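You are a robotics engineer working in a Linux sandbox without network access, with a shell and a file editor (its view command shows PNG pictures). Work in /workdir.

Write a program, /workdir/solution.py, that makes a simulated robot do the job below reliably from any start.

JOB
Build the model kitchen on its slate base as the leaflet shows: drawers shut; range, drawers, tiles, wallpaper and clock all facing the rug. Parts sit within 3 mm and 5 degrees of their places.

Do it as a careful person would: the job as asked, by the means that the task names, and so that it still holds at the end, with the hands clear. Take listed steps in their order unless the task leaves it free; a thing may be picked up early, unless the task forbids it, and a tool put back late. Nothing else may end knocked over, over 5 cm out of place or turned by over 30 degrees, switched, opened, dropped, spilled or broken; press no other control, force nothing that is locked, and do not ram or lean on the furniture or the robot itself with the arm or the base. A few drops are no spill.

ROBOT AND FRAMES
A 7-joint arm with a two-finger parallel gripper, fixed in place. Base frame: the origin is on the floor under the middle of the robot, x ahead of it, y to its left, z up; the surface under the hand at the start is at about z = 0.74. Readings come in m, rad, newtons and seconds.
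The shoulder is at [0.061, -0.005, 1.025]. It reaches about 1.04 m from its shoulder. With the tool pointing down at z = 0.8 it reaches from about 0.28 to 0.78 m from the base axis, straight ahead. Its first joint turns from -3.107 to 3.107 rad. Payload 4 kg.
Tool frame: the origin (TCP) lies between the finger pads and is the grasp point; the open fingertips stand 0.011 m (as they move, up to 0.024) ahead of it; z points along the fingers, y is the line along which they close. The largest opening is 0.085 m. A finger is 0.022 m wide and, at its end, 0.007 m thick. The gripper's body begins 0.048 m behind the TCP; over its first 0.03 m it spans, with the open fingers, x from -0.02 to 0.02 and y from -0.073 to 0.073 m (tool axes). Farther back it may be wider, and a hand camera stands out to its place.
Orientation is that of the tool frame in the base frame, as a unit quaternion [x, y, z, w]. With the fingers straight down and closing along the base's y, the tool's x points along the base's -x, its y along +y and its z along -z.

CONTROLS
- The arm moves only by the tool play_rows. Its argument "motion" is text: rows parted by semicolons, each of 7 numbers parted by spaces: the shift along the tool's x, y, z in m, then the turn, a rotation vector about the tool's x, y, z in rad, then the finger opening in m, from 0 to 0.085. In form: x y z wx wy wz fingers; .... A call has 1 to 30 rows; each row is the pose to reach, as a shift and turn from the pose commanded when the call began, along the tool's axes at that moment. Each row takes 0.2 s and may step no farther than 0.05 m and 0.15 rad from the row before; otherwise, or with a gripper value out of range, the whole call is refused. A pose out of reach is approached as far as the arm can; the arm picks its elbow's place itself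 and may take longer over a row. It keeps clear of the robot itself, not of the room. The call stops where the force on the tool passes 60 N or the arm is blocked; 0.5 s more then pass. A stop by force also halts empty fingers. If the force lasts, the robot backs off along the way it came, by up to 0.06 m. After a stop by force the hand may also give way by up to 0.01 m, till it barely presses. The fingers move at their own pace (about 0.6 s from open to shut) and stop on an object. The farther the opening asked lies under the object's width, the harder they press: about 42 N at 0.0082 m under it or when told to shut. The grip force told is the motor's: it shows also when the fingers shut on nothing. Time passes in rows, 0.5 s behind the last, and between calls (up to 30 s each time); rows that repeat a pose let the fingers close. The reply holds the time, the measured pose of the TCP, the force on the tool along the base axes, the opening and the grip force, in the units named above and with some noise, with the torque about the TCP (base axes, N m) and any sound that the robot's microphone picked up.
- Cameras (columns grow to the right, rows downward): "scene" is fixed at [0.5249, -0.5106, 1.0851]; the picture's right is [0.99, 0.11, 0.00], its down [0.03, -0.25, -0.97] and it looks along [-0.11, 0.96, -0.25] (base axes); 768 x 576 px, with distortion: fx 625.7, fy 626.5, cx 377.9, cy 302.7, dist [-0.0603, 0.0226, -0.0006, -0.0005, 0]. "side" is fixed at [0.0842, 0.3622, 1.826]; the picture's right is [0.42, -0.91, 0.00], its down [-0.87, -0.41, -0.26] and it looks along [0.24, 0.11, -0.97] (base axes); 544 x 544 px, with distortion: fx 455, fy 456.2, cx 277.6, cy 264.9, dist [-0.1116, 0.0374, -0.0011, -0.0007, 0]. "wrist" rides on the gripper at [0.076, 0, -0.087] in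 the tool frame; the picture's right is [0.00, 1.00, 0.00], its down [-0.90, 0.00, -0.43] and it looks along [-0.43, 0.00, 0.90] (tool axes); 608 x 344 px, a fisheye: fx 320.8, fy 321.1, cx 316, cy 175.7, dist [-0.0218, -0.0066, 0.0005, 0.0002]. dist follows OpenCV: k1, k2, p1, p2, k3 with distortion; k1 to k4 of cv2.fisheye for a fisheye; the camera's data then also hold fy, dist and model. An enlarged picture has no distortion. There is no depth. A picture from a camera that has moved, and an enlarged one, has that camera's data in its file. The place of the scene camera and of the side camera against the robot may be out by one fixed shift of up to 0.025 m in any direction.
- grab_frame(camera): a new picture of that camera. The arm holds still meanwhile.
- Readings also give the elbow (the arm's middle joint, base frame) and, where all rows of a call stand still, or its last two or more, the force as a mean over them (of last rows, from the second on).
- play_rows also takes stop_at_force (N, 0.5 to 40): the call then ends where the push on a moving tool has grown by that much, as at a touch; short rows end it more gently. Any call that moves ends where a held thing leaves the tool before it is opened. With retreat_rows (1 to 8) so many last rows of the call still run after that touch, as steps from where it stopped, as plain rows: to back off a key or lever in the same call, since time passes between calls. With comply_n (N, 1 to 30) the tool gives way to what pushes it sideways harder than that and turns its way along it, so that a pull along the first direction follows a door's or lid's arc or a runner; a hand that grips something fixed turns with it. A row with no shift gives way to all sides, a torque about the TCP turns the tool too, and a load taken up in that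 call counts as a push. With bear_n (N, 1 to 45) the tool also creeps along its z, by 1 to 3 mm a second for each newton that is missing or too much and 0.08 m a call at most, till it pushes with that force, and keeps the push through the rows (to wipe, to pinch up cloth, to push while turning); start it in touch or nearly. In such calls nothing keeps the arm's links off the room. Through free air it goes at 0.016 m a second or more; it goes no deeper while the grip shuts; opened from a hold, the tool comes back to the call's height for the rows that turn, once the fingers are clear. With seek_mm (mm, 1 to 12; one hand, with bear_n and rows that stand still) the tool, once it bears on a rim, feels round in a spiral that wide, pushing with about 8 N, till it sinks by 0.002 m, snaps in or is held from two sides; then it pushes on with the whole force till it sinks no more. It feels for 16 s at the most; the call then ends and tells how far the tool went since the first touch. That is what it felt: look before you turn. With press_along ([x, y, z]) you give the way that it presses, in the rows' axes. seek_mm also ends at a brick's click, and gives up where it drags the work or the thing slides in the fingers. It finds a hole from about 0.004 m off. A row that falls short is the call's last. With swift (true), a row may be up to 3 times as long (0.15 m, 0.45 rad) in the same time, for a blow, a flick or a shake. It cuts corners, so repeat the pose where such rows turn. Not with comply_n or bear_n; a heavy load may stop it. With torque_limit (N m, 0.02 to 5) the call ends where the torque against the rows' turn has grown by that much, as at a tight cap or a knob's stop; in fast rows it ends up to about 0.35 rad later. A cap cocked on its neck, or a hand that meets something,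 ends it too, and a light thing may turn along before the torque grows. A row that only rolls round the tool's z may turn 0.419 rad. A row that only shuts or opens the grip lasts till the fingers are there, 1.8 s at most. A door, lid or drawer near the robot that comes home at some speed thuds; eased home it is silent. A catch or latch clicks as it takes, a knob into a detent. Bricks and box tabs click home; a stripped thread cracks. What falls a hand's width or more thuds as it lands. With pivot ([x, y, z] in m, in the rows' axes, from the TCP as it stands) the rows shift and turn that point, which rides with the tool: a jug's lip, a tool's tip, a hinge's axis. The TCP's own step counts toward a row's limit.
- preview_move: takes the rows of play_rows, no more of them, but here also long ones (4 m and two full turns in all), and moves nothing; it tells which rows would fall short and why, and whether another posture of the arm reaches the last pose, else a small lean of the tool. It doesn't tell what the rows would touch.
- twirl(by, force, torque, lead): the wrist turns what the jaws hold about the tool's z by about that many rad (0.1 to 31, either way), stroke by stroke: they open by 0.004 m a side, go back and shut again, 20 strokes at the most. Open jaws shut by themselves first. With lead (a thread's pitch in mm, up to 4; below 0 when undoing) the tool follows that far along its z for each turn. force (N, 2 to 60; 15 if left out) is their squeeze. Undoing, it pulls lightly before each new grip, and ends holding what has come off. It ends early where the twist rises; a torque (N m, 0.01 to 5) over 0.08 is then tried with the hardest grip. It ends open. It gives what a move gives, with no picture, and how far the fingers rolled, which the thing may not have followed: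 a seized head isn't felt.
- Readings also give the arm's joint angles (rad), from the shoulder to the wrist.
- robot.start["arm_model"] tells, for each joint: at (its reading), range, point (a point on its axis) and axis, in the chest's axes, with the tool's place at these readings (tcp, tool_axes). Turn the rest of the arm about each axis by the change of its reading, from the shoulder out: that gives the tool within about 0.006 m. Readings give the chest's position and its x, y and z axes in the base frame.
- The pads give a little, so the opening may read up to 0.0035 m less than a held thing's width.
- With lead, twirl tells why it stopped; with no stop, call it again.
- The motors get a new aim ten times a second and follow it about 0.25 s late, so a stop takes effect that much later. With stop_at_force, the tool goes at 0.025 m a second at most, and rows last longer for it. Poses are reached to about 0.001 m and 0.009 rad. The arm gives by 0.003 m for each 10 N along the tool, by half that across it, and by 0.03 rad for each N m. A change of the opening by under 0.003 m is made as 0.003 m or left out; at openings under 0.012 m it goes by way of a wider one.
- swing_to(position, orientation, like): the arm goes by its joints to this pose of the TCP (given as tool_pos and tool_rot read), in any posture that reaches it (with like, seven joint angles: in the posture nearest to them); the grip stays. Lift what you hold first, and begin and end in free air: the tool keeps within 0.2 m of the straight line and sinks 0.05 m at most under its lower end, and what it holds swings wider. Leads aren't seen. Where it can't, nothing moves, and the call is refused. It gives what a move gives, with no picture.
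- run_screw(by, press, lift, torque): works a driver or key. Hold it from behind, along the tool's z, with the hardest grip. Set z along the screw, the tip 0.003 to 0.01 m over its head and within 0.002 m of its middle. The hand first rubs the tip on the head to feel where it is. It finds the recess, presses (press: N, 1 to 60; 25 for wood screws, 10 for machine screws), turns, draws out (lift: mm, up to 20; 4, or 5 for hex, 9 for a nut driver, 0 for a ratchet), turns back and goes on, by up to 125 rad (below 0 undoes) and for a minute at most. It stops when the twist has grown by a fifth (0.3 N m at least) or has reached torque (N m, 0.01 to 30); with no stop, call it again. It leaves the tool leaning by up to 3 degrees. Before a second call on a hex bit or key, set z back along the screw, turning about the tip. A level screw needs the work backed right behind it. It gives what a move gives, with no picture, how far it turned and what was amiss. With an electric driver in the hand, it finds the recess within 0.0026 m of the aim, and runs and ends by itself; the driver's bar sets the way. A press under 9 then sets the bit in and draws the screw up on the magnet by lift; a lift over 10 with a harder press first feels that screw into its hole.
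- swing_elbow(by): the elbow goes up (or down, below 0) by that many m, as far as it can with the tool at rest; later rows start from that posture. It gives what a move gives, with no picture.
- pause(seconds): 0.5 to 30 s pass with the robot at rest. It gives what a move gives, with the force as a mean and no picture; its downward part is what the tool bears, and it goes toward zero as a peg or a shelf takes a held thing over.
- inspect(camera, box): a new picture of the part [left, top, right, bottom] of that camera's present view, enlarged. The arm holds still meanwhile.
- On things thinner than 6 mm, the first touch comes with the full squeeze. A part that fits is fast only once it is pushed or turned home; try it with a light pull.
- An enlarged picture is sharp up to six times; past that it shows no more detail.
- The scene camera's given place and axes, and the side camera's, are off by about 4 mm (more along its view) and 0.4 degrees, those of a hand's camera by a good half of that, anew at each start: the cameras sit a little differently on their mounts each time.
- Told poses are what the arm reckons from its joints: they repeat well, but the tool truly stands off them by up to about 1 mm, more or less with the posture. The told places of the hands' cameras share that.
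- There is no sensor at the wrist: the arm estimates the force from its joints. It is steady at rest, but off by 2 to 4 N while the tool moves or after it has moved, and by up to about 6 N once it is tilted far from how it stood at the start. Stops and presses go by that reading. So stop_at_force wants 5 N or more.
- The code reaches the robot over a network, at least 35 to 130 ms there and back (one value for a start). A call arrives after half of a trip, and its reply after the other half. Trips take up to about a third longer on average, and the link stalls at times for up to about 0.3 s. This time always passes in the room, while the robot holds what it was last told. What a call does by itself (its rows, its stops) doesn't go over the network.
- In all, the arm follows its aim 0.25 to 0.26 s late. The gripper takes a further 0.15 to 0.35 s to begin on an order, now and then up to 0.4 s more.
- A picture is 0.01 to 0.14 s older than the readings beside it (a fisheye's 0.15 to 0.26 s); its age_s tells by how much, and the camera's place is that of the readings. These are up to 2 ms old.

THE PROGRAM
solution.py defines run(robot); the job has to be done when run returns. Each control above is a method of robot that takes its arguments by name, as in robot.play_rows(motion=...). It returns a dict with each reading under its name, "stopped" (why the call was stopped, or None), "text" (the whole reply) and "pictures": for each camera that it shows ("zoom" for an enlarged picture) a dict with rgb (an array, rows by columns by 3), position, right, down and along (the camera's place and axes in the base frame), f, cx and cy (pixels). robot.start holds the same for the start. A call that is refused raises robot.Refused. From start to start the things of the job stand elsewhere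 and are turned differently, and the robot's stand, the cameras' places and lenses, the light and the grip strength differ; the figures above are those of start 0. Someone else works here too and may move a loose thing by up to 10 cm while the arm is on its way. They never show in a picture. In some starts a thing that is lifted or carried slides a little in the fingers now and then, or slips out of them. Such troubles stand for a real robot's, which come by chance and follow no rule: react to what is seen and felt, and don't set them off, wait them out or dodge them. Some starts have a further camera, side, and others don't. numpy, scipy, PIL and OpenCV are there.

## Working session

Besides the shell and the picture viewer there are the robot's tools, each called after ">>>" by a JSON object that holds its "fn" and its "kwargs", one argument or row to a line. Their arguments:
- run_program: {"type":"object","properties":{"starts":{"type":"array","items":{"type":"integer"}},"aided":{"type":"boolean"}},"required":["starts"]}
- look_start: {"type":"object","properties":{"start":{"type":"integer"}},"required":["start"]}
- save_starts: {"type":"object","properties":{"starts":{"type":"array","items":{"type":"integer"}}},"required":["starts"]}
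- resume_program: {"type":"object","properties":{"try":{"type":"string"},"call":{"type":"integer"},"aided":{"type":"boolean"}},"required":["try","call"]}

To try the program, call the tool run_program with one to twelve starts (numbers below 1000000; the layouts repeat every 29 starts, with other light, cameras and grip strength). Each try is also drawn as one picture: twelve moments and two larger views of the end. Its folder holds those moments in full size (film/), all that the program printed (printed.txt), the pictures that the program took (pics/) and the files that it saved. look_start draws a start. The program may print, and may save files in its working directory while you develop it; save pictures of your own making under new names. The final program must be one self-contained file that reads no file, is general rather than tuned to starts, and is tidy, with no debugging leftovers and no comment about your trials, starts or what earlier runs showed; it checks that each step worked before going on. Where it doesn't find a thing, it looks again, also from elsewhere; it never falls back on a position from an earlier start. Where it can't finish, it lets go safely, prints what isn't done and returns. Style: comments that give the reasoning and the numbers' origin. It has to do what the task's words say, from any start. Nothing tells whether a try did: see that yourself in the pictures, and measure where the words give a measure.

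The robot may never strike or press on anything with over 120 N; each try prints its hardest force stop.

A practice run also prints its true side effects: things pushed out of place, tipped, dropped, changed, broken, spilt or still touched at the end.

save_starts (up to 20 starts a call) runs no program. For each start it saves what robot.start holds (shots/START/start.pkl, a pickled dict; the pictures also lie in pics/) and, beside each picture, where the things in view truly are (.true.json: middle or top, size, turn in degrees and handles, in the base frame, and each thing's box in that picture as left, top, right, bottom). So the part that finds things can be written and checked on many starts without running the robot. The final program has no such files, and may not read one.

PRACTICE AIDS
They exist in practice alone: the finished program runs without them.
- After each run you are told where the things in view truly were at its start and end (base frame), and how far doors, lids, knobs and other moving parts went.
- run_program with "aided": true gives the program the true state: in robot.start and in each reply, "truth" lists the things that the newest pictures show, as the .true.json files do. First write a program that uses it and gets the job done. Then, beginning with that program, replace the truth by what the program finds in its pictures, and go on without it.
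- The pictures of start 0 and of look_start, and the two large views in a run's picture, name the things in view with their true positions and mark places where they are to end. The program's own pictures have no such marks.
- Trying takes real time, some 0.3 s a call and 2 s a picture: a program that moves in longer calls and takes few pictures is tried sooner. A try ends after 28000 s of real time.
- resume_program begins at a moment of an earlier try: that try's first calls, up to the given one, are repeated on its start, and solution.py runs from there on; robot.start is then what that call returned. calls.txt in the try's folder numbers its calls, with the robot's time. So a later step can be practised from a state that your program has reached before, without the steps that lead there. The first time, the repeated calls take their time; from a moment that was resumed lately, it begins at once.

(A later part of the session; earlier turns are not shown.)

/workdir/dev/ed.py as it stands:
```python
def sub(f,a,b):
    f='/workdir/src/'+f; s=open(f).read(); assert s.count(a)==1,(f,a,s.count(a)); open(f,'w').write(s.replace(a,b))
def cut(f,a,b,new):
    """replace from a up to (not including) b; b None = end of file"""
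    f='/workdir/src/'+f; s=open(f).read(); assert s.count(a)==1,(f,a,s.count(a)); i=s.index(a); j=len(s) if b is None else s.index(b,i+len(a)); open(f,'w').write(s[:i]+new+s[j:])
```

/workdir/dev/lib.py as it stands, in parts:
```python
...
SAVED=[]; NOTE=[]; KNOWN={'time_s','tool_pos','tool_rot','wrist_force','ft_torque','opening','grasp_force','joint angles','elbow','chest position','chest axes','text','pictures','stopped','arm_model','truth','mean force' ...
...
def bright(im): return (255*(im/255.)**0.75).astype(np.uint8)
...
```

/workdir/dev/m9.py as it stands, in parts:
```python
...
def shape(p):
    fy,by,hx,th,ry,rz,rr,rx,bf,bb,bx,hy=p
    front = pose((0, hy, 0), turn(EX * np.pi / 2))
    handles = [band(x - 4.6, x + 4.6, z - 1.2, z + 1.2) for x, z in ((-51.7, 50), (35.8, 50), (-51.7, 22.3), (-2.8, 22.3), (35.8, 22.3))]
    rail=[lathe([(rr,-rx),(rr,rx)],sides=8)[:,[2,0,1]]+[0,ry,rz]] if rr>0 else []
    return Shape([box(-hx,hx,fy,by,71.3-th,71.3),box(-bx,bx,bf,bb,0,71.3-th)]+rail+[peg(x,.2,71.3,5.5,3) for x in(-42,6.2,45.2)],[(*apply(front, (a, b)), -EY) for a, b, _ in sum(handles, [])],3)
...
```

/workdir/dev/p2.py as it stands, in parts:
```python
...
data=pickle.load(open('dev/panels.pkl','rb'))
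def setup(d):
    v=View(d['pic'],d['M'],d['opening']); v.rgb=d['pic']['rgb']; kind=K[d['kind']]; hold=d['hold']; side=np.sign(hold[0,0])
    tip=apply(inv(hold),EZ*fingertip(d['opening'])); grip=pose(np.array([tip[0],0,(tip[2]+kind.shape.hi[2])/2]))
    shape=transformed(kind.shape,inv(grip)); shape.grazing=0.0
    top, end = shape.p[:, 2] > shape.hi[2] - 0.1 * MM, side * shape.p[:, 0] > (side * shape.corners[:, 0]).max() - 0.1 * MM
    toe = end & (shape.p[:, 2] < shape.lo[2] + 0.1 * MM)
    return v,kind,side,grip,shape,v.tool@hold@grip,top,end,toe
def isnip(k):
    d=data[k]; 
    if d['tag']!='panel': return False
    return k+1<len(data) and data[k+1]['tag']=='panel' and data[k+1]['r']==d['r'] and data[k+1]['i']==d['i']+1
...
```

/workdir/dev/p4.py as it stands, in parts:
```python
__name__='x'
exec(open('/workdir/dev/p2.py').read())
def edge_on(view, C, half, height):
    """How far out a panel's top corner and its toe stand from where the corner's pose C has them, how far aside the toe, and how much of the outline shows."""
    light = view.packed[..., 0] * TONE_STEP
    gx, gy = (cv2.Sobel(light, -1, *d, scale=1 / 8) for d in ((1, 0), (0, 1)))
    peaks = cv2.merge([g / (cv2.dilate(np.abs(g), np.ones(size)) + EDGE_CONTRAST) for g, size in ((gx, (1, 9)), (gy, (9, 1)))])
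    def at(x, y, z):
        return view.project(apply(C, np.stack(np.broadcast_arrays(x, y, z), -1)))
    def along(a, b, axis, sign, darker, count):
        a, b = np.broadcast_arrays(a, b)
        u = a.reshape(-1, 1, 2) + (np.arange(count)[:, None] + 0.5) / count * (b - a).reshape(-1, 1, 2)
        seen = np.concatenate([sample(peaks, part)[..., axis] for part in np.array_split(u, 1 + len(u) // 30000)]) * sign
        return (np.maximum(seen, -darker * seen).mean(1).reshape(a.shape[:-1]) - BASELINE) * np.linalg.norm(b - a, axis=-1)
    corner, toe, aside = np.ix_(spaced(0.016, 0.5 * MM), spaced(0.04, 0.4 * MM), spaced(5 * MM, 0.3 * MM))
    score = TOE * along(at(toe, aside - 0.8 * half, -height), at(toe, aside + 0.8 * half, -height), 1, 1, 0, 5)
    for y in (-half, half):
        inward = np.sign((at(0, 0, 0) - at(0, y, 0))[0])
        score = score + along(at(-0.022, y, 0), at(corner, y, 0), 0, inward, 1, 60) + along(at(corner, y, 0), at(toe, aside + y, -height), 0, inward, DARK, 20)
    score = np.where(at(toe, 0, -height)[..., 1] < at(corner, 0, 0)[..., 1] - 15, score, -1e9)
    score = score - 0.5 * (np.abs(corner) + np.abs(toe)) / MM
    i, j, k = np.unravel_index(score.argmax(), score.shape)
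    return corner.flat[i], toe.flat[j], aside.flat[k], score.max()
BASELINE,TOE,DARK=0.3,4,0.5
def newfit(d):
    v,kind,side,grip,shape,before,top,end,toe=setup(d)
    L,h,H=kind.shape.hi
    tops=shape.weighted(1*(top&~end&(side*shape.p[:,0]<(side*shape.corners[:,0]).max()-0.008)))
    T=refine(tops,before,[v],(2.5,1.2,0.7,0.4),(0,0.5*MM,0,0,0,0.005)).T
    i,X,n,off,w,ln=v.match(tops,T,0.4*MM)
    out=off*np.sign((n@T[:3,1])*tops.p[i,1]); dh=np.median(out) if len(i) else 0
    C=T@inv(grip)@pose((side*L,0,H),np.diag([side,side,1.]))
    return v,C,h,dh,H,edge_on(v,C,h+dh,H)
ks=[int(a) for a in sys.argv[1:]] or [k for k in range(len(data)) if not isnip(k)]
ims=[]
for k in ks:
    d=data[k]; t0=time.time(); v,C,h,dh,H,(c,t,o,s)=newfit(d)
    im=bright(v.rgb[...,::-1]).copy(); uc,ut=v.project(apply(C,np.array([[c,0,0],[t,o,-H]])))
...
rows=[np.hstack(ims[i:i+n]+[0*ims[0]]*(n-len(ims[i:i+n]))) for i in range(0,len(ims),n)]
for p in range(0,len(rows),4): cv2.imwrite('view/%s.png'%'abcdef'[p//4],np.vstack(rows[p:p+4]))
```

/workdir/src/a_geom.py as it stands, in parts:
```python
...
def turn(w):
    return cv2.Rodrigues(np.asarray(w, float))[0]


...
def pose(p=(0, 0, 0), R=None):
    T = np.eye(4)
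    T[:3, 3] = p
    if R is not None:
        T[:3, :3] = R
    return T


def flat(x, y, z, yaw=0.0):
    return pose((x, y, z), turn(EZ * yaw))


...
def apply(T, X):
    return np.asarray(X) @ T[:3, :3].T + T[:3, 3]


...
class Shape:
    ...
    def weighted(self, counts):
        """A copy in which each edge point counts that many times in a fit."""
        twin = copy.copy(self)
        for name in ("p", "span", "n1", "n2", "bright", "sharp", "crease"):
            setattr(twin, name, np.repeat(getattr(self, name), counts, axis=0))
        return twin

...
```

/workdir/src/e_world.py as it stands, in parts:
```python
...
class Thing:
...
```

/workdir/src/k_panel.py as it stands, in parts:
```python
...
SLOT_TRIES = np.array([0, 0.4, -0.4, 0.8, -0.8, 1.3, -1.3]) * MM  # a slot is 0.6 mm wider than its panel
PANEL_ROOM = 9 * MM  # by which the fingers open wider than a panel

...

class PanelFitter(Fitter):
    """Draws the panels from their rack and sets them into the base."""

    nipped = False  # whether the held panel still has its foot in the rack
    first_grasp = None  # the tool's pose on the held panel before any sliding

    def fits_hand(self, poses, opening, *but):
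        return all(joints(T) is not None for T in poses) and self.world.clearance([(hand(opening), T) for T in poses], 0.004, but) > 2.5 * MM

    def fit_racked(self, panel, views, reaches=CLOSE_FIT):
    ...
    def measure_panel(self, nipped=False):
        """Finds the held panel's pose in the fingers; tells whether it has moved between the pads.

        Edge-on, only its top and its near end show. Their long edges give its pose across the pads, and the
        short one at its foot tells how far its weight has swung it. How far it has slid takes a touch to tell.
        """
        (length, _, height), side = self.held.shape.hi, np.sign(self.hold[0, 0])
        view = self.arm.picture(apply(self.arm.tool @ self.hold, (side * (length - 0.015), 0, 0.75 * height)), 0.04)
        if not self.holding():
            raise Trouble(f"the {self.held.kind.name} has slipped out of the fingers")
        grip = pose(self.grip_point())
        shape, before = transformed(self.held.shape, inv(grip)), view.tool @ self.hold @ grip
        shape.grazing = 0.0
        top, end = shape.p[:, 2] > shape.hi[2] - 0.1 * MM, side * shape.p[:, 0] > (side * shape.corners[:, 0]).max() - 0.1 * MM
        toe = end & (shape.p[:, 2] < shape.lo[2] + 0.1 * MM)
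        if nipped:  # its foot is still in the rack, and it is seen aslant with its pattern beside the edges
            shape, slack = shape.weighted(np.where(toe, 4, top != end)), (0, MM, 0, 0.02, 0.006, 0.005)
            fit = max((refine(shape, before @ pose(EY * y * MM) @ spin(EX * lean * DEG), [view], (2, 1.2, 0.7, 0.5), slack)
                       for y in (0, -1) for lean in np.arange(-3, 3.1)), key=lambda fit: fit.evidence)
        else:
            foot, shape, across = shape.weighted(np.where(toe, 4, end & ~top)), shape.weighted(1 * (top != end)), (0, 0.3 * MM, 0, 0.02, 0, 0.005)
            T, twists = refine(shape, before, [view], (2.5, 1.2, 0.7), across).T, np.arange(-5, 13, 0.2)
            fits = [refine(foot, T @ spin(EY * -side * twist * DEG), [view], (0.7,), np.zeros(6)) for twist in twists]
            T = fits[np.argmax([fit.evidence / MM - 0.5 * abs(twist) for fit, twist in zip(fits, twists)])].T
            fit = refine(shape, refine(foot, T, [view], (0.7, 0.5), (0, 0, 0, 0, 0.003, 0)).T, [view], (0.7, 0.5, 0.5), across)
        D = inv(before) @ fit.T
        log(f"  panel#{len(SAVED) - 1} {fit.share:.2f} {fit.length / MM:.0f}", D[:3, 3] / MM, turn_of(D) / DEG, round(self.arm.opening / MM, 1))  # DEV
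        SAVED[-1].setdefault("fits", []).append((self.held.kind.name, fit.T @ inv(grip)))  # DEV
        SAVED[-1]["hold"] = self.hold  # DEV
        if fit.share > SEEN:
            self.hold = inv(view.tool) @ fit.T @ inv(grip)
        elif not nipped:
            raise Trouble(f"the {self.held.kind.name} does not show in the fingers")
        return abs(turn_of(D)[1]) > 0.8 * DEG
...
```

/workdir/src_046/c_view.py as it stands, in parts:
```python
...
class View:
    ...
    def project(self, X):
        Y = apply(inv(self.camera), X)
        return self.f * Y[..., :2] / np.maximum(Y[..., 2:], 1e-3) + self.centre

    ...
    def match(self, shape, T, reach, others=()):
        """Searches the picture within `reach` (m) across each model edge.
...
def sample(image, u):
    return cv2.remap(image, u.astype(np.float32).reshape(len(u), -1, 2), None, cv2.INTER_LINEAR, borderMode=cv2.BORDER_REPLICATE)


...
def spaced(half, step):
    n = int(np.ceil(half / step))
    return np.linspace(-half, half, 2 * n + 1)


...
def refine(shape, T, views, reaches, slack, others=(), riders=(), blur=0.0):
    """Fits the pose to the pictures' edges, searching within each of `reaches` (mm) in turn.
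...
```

View /workdir/view/a.png

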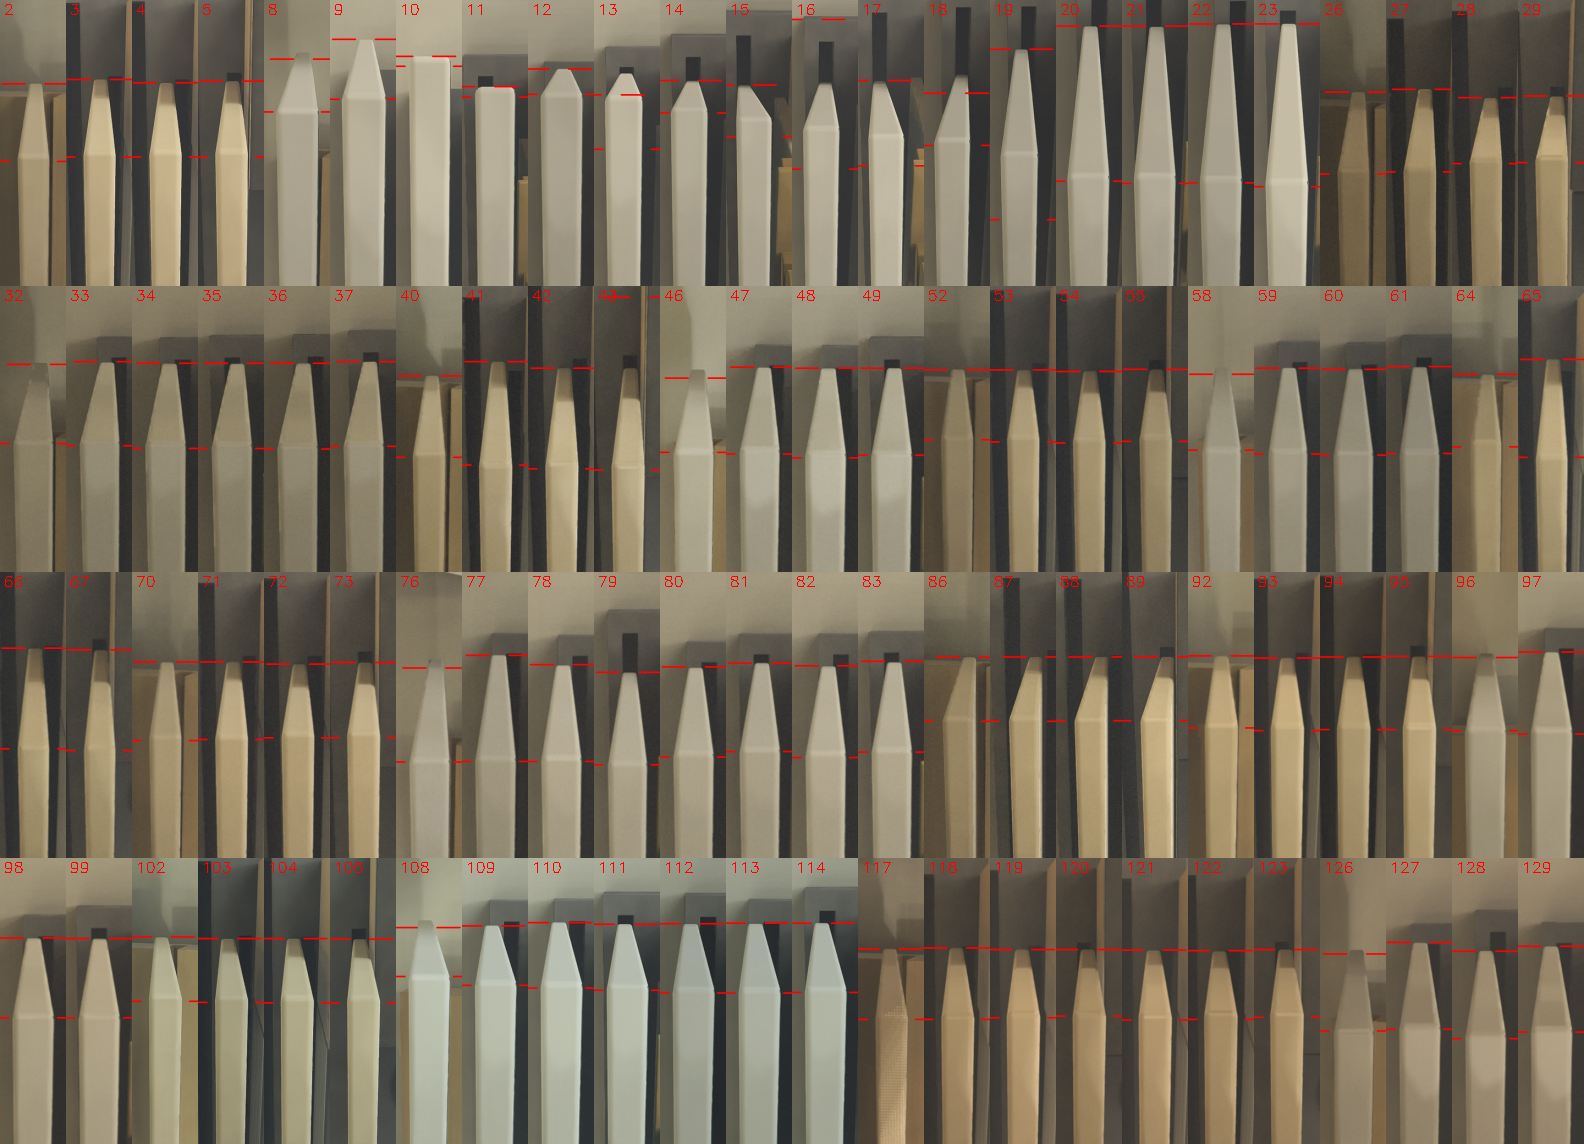

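```bash
cd /workdir; cp -r src src_047; python3 - <<'EOF'
exec(open('/workdir/dev/ed.py').read())
cut('k_panel.py','class PanelFitter','    """Draws the panels from','''def edge_on(view, C, half, height):
    """Finds a panel's end in a picture that looks down along it. C is about the pose of its top corner, x outward.

    Returns how far out that corner truly is, how far out the toe under it, and how far aside the toe.
    The outline narrows from the corner to the toe. Slots and shadows would fit a toe as well, so all of
    it is scored at once, to the pixel; the panel is brighter than the slate.
    """
    light = view.packed[..., 0] * TONE_STEP
    slopes = [(cv2.Sobel(light, -1, *d, scale=1 / 8), np.ones(size)) for d, size in (((1, 0), (1, 9)), ((0, 1), (9, 1)))]
    sideways, downward = (slope / (cv2.dilate(np.abs(slope), near) + EDGE_CONTRAST) for slope, near in slopes)

    def at(*xyz):
        return view.project(apply(C, np.stack(np.broadcast_arrays(*xyz), -1)))

    def support(a, b, peaks, count):
        """Pixels of edge along the lines from a to b, less what chance gives."""
        u = (a[..., None, :] + (np.arange(count)[:, None] + 0.5) / count * (b - a)[..., None, :])
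        return (sample(peaks, u.reshape(-1, count, 2)).mean(1).reshape(u.shape[:-2]) - 0.3) * np.linalg.norm(b - a, axis=-1)

    corner, toe = np.ix_(spaced(0.02, 0.5 * MM), spaced(0.04, 0.4 * MM))
    sides = [(y, sideways * np.sign((at(0, 0, 0) - at(0, y, 0))[0])) for y in (-half, half)]
    tops = sum(support(at(-0.022, y, 0), at(corner, y, 0), np.abs(peaks), 60) for y, peaks in sides)
    sides = [(y, np.maximum(peaks, -0.5 * peaks)) for y, peaks in sides]
    asides, scores = spaced(4 * MM, 0.3 * MM), []
    for aside in asides:
        ends = [support(at(corner, y, 0), at(toe, aside + y, -height), peaks, 20) for y, peaks in sides]
        foot = support(at(toe, aside - 0.8 * half, -height), at(toe, aside + 0.8 * half, -height), np.maximum(downward, 0), 5)
        scores.append(tops + sum(ends) + 4 * foot - (0.5 * np.abs(corner) + np.abs(toe) + 10 * abs(aside)) / MM)
    scores = np.where(at(toe, 0, -height)[..., 1] < at(corner, 0, 0)[..., 1] - 15, scores, -np.inf)
    k, i, j = np.unravel_index(scores.argmax(), scores.shape)
    return corner.flat[i] + BEVEL, toe.flat[j], asides[k]


class PanelFitter(Fitter):
''')
sub('k_panel.py','PANEL_ROOM = 9 * MM','BEVEL = 0.5 * MM  # by which the rounded corner of a panel seems to stand back\nPANEL_ROOM = 9 * MM')
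cut('k_panel.py','            foot, shape, across = ','        D = inv(before) @ fit.T','''            T, ridge, across = before, shape.weighted(1 * (top & (side * (shape.p[:, 0] + grip[0, 3]) < length - 0.012))), (0, 0.3 * MM, 0, 0.02, 0, 0.005)
            for _ in range(2):
                T = refine(ridge, T, [view], (2.5, 1.2, 0.7, 0.4), (0, 0.5 * MM, 0, 0, 0, 0.005)).T
                # It seems thicker or thinner where it has slid.
                i, _, normal, offset, _, _ = view.match(ridge, T, 0.4 * MM)
                swell = np.median(offset * np.sign(normal @ T[:3, 1] * ridge.p[i, 1])) if len(i) else 0
                out, toe_out, aside = edge_on(view, T @ inv(grip) @ flat(side * length, 0, height, np.arccos(side)), half + swell, height)
                T = T @ pose(EX * side * out, turn(side * np.array([aside, out - toe_out, 0]) / height))
            T = refine(shape.weighted(4 * toe), T, [view], (0.7, 0.5), (0, 0, 0, 0, 0.003, 0)).T
            fit = refine(shape.weighted(1 * (top != end)), T, [view], (0.7, 0.5, 0.5), across)
''')
sub('k_panel.py','(length, _, height), side = self.held.shape.hi','(length, half, height), side = self.held.shape.hi')
sub('k_panel.py','''Edge-on, only its top and its near end show. Their long edges give its pose across the pads, and the
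        short one at its foot tells how far its weight has swung it. How far it has slid takes a touch to tell.''','''Edge-on, only its top and its near end show. How far it has slid along the fingers takes a touch to tell.''')
sub('k_panel.py','tells whether it has moved between the pads','tells whether it has turned between the pads')
EOF
cat > dev/p5.py <<'EOF'
__name__='x'
exec(open('/workdir/dev/p2.py').read())
class A: pass
ks=[int(a) for a in sys.argv[1:]] or [k for k in range(len(data)) if not isnip(k) and not 213<k<236]
ims=[]; out=[]
for k in ks:
    d=data[k]; v,kind,side,grip,shape,before,top,end,toe=setup(d)
    f=PanelFitter.__new__(PanelFitter); f.arm=A(); f.arm.picture=lambda *a:v; f.arm.tool=v.tool; f.arm.opening=d['opening']; f.holding=lambda:True; f.held=Thing(kind,None); f.hold=d['hold']; SAVED.append({})
    log=lambda *a:out.append(f"{k} {kind.name[0]} {a[0].split()[1]} x{a[1][0]*side:.1f} l{a[2][0]:.1f} t{-a[2][1]*side:.1f}")
    try: f.measure_panel()
    except Trouble as e: out[-1]+='!'
    T=SAVED[-1]['fits'][-1][1]; L,h,H=kind.shape.hi
    im=bright(v.rgb[...,::-1]).copy(); uc,ut=v.project(apply(T,np.array([[side*L,0,H],[side*L,0,0]])))
    for u in (uc,ut):
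        for sg in (1,-1): cv2.line(im,(int(u[0]+sg*(44 if u is uc else 18)),int(u[1])),(int(u[0]+sg*60),int(u[1])),(0,0,255),2)
    SC=1 if len(ks)<=26 else .55
    x0=int(np.clip(uc[0]-60,0,im.shape[1]-120)); im=cv2.resize(im[:460,x0:x0+120],None,fx=SC,fy=SC,interpolation=cv2.INTER_AREA); cv2.putText(im,str(k),(3,14),0,.5,(0,0,255),1); ims.append(im)
for i in range(0,len(out),6): print(' | '.join(out[i:i+6]))
n=13 if len(ks)<=26 else 24
rows=[np.hstack(ims[i:i+n]+[0*ims[0]]*(n-len(ims[i:i+n]))) for i in range(0,len(ims),n)]
for p in range(0,len(rows),5): cv2.imwrite('view/%s.png'%'abcdef'[p//5],np.vstack(rows[p:p+5]))
EOF
time python3 dev/p5.py
```

```text
2 t 0.95 x-2.0 l-0.1 t1.5 | 3 t 0.98 x-2.0 l0.0 t1.1 | 4 t 0.94 x-2.5 l0.0 t0.6 | 5 t 0.94 x-2.5 l0.0 t1.3 | 8 w 0.91 x6.5 l-0.5 t0.4 | 9 w 0.90 x6.5 l-0.7 t5.3
10 w 0.77 x4.0 l-0.1 t5.8 | 11 w 0.92 x7.0 l-0.0 t-2.5 | 12 w 0.85 x6.0 l-0.2 t-2.8 | 13 w 0.56 x3.0 l-0.0 t-4.6 | 14 w 0.59 x7.0 l-0.0 t1.2 | 15 w 0.82 x7.5 l0.1 t-8.7
16 w 0.59 x6.5 l-0.1 t0.7 | 17 w 0.79 x6.5 l-0.3 t-10.5 | 18 w 0.57 x9.1 l-0.0 t-18.6 | 19 w 0.69 x0.5 l-1.2 t-5.3 | 20 w 0.82 x2.0 l-1.0 t-4.3 | 21 w 0.84 x2.0 l-0.2 t-4.8
22 w 0.90 x2.5 l-0.3 t-3.5 | 23 w 0.87 x2.0 l0.0 t-0.6 | 26 t 0.97 x-6.5 l-0.0 t0.8 | 27 t 0.95 x-6.5 l-0.1 t3.4 | 28 t 0.93 x-5.5 l-0.0 t0.5 | 29 t 0.96 x-6.0 l-0.1 t3.1
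32 w 0.79 x-1.5 l-0.1 t0.2 | 33 w 0.86 x-1.5 l-0.2 t0.5 | 34 w 0.96 x-2.0 l0.4 t0.5 | 35 w 0.96 x-2.0 l-0.2 t0.7 | 36 w 0.96 x-2.0 l-0.3 t-0.0 | 37 w 0.94 x-2.0 l-0.1 t0.6
40 t 0.95 x-2.0 l-0.0 t0.7 | 41 t 0.98 x-2.5 l0.0 t4.3 | 42 t 0.93 x-3.0 l0.0 t0.6 | 43 t 0.91 x-3.5 l0.1 t1.9 | 46 w 0.71 x-0.0 l-0.2 t-0.6 | 47 w 0.90 x-0.0 l-0.1 t0.1
48 w 0.98 x-0.5 l0.2 t0.3 | 49 w 0.95 x0.0 l0.0 t0.0 | 52 t 0.95 x-0.5 l0.0 t1.0 | 53 t 0.92 x-0.5 l-0.0 t0.3 | 54 t 0.91 x-0.5 l-0.0 t0.3 | 55 t 0.91 x-0.5 l0.0 t0.3
58 w 0.71 x-1.0 l0.0 t-0.5 | 59 w 0.87 x-1.0 l-0.3 t0.4 | 60 w 0.97 x-1.5 l-0.2 t0.4 | 61 w 0.98 x-1.5 l0.2 t0.5 | 64 t 0.87 x-0.0 l-0.1 t0.5 | 65 t 0.98 x-0.5 l0.0 t4.0
66 t 0.87 x-1.5 l-0.0 t0.7 | 67 t 0.88 x-1.0 l0.1 t0.6 | 70 t 0.96 x-2.0 l-0.0 t0.4 | 71 t 0.95 x-2.0 l-0.1 t1.0 | 72 t 0.91 x-2.5 l0.0 t0.6 | 73 t 0.91 x-2.5 l0.0 t1.3
76 w 0.91 x-4.5 l-0.6 t-0.7 | 77 w 0.98 x-4.5 l0.1 t1.6 | 78 w 0.96 x-4.0 l0.1 t0.2 | 79 w 0.98 x-4.5 l0.3 t-2.8 | 80 w 0.98 x-4.5 l-0.1 t0.6 | 81 w 0.96 x-4.0 l-0.1 t1.3
82 w 0.98 x-4.5 l-0.4 t0.2 | 83 w 0.96 x-4.0 l-0.0 t1.3 | 86 t 0.89 x0.0 l-0.2 t0.2 | 87 t 0.87 x0.0 l-0.1 t0.0 | 88 t 0.87 x-0.0 l-0.1 t0.0 | 89 t 0.86 x-0.0 l0.0 t0.0
92 t 0.97 x0.0 l-0.1 t0.6 | 93 t 0.95 x0.0 l0.0 t0.0 | 94 t 0.93 x0.0 l-0.0 t0.0 | 95 t 0.92 x0.0 l0.0 t0.0 | 96 w 0.90 x1.0 l-0.1 t-0.9 | 97 w 0.97 x0.5 l0.0 t-0.0
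98 w 0.96 x0.5 l-0.0 t-0.1 | 99 w 0.92 x1.0 l0.0 t-0.3 | 102 t 0.96 x-0.5 l0.1 t0.2 | 103 t 0.95 x-0.5 l-0.1 t0.3 | 104 t 0.95 x-0.5 l-0.0 t0.3 | 105 t 0.94 x-0.5 l-0.0 t0.3
108 w 0.86 x4.0 l-0.2 t-0.1 | 109 w 0.92 x4.0 l0.1 t-1.2 | 110 w 0.95 x4.0 l-0.2 t-0.8 | 111 w 0.94 x4.0 l0.1 t-1.2 | 112 w 0.95 x3.5 l0.1 t-2.0 | 113 w 0.95 x4.0 l0.1 t-1.2
114 w 0.95 x4.0 l0.0 t-1.2 | 117 t 0.96 x-2.5 l-0.0 t-0.1 | 118 t 0.95 x-2.5 l0.1 t1.3 | 119 t 0.88 x-3.0 l0.0 t0.9 | 120 t 0.88 x-2.5 l0.1 t1.3 | 121 t 0.88 x-3.0 l0.1 t1.5
122 t 0.87 x-3.0 l0.0 t1.2 | 123 t 0.87 x-3.0 l0.1 t1.5 | 126 w 0.85 x-3.0 l-0.7 t-1.3 | 127 w 0.95 x-3.0 l0.2 t1.0 | 128 w 0.97 x-3.5 l-0.1 t-1.5 | 129 w 0.98 x-3.5 l0.0 t0.8
130 w 0.98 x-3.5 l-0.1 t1.1 | 133 t 0.82 x-2.0 l-0.1 t0.9 | 134 t 0.71 x-3.0 l-0.1 t1.6 | 135 t 0.80 x-2.5 l-0.1 t1.2 | 136 t 0.88 x-2.0 l0.0 t1.0 | 139 t 0.96 x2.5 l-0.0 t0.7
140 t 0.96 x2.5 l0.1 t-1.3 | 141 t 0.96 x2.0 l-0.0 t0.1 | 142 t 0.97 x2.0 l0.1 t0.1 | 143 t 0.96 x1.5 l-0.0 t0.4 | 144 t 0.98 x1.5 l0.1 t0.2 | 145 t 0.97 x1.5 l0.0 t0.2
146 t 0.98 x1.0 l-0.0 t0.4 | 147 t 0.96 x2.0 l-0.0 t-1.0 | 148 t 0.97 x1.0 l0.0 t0.4 | 149 t 0.97 x0.5 l0.0 t0.8 | 150 t 0.97 x0.5 l-0.1 t0.3 | 151 t 0.94 x0.5 l-0.1 t0.3
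152 t 0.96 x0.0 l0.1 t0.0 | 155 w 0.91 x6.5 l-0.6 t0.4 | 156 w 0.91 x6.5 l-0.6 t0.0 | 157 w 0.94 x6.5 l-0.6 t-1.8 | 158 w 0.94 x6.0 l0.0 t-2.0 | 159 w 0.95 x2.5 l0.1 t0.5
160 w 0.95 x2.0 l0.0 t-1.1 | 161 w 0.94 x2.0 l0.1 t-0.6 | 164 t 0.97 x-2.5 l-0.1 t0.7 | 165 t 0.95 x-2.5 l-0.0 t1.3 | 166 t 0.92 x-2.5 l0.0 t0.8 | 167 t 0.93 x-3.0 l0.1 t1.6
170 w 0.73 x2.0 l0.1 t-0.5 | 171 w 0.84 x2.0 l-0.2 t-0.6 | 172 w 0.95 x1.5 l-0.1 t-0.4 | 173 w 0.94 x1.5 l0.1 t-0.4 | 176 t 0.90 x-0.5 l-0.1 t0.5 | 177 t 0.88 x-0.5 l-0.2 t0.3
178 t 0.88 x-0.5 l-0.1 t0.2 | 179 t 0.88 x-0.5 l0.1 t0.2 | 182 w 0.82 x1.5 l-0.3 t-1.2 | 183 w 0.97 x2.0 l0.1 t-0.6 | 184 w 0.86 x3.0 l-0.1 t-0.7 | 185 w 0.91 x2.5 l-0.0 t-0.8
188 t 0.97 x-1.5 l-0.0 t1.0 | 189 t 0.96 x-1.5 l-0.0 t0.8 | 190 t 0.97 x-1.5 l-0.0 t0.7 | 191 t 0.95 x-1.5 l0.0 t0.8 | 192 w 0.93 x0.0 l-0.1 t-0.5 | 193 w 0.97 x0.0 l0.0 t0.0
194 w 0.96 x0.0 l-0.1 t0.1 | 195 w 0.95 x0.0 l0.0 t0.0 | 198 t 0.97 x-2.5 l-0.0 t0.9 | 199 t 0.96 x-2.5 l0.1 t1.3 | 200 t 0.96 x-2.5 l0.0 t1.0 | 201 t 0.92 x-2.5 l0.0 t1.3
204 w 0.87 x6.0 l-0.2 t-0.7 | 205 w 0.96 x6.0 l-0.5 t-1.8 | 206 w 0.93 x5.5 l-0.0 t-5.3 | 207 w 0.90 x5.5 l0.4 t-6.2 | 208 w 0.95 x-8.0 l-0.1 t0.2 | 209 w 0.98 x-9.0 l-0.2 t-1.2
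210 w 0.96 x-11.5 l-0.1 t0.3 | 211 w 0.99 x-12.0 l0.1 t-1.5 | 212 w 0.95 x-15.5 l-0.0 t0.2 | 213 w 0.98 x-17.0 l-0.2 t-2.5 | 238 t 0.96 x-3.0 l0.1 t0.2 | 239 t 0.96 x-3.0 l0.0 t1.6
240 t 0.93 x-3.0 l-0.0 t1.0 | 241 t 0.93 x-3.0 l0.0 t1.6 | 244 w 0.79 x0.0 l0.2 t-0.7 | 245 w 0.90 x-0.0 l-0.2 t0.1 | 246 w 0.98 x-0.5 l0.1 t0.1 | 247 w 0.95 x0.0 l-0.0 t0.0
250 t 0.96 x-2.5 l-0.2 t1.2 | 251 t 0.98 x-2.5 l0.1 t3.9 | 252 t 0.96 x-3.0 l-0.0 t0.7 | 253 t 0.95 x-3.0 l0.0 t0.8 | 254 t 0.96 x-3.0 l0.0 t1.6 | 257 t 0.97 x-4.5 l-0.0 t0.7
258 t 0.98 x-4.0 l-0.1 t2.1 | 259 t 0.89 x-5.0 l-0.0 t0.8 | 260 t 0.82 x-5.5 l-0.0 t1.3 | 261 t 0.93 x-3.5 l-0.0 t0.1 | 262 t 0.89 x-3.5 l0.0 t0.7 | 263 t 0.91 x-3.5 l0.0 t-0.0
264 t 0.89 x-3.0 l-0.0 t0.3 | 265 t 0.92 x-2.5 l0.0 t-0.1 | 266 t 0.91 x-2.5 l0.1 t0.5 | 267 t 0.91 x-2.5 l-0.0 t0.4 | 268 t 0.91 x-2.5 l-0.0 t0.0 | 269 t 0.91 x-2.0 l0.0 t0.3
270 t 0.81 x-2.0 l-0.0 t1.1 | 273 w 0.76 x-0.5 l-0.1 t-1.2 | 274 w 0.89 x-1.0 l-0.2 t0.4 | 275 w 0.97 x-1.5 l0.4 t-0.0 | 276 w 0.97 x-1.5 l-0.0 t0.5 | 279 t 0.98 x-3.0 l0.1 t0.5
280 t 0.98 x-2.5 l0.1 t1.3 | 281 t 0.96 x-3.0 l0.1 t0.8 | 282 t 0.96 x-3.0 l0.1 t1.5 | 283 w 0.88 x0.0 l0.5 t-0.5 | 284 w 0.92 x-0.5 l-0.5 t0.5 | 285 w 0.94 x-0.5 l0.0 t-0.0
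286 w 0.94 x-0.5 l0.0 t0.2 | 289 t 0.96 x-2.5 l-0.1 t1.2 | 290 t 0.95 x-2.5 l0.0 t1.3 | 291 t 0.94 x-2.5 l0.1 t0.7 | 292 t 0.95 x-2.5 l-0.0 t1.3 | 295 w 0.81 x2.0 l-0.1 t-0.2
296 w 0.86 x2.0 l-0.1 t-0.5 | 297 w 0.96 x1.5 l-0.0 t0.6 | 298 w 0.98 x1.0 l-0.3 t-0.9 | 299 w 0.97 x1.0 l0.1 t-0.3 | 302 t 0.87 x-0.5 l-0.1 t0.6 | 303 t 0.84 x-1.5 l-0.0 t0.8
304 t 0.83 x-1.5 l-0.1 t0.7 | 305 t 0.87 x-0.5 l0.0 t0.3 | 308 w 0.82 x-2.5 l-0.4 t-0.1 | 309 w 0.98 x-3.0 l0.4 t2.8 | 310 w 0.98 x-3.0 l0.0 t0.7 | 311 w 0.98 x-3.0 l0.0 t1.0
real	3m7.739s
user	3m18.762s
sys	0m7.906s
```

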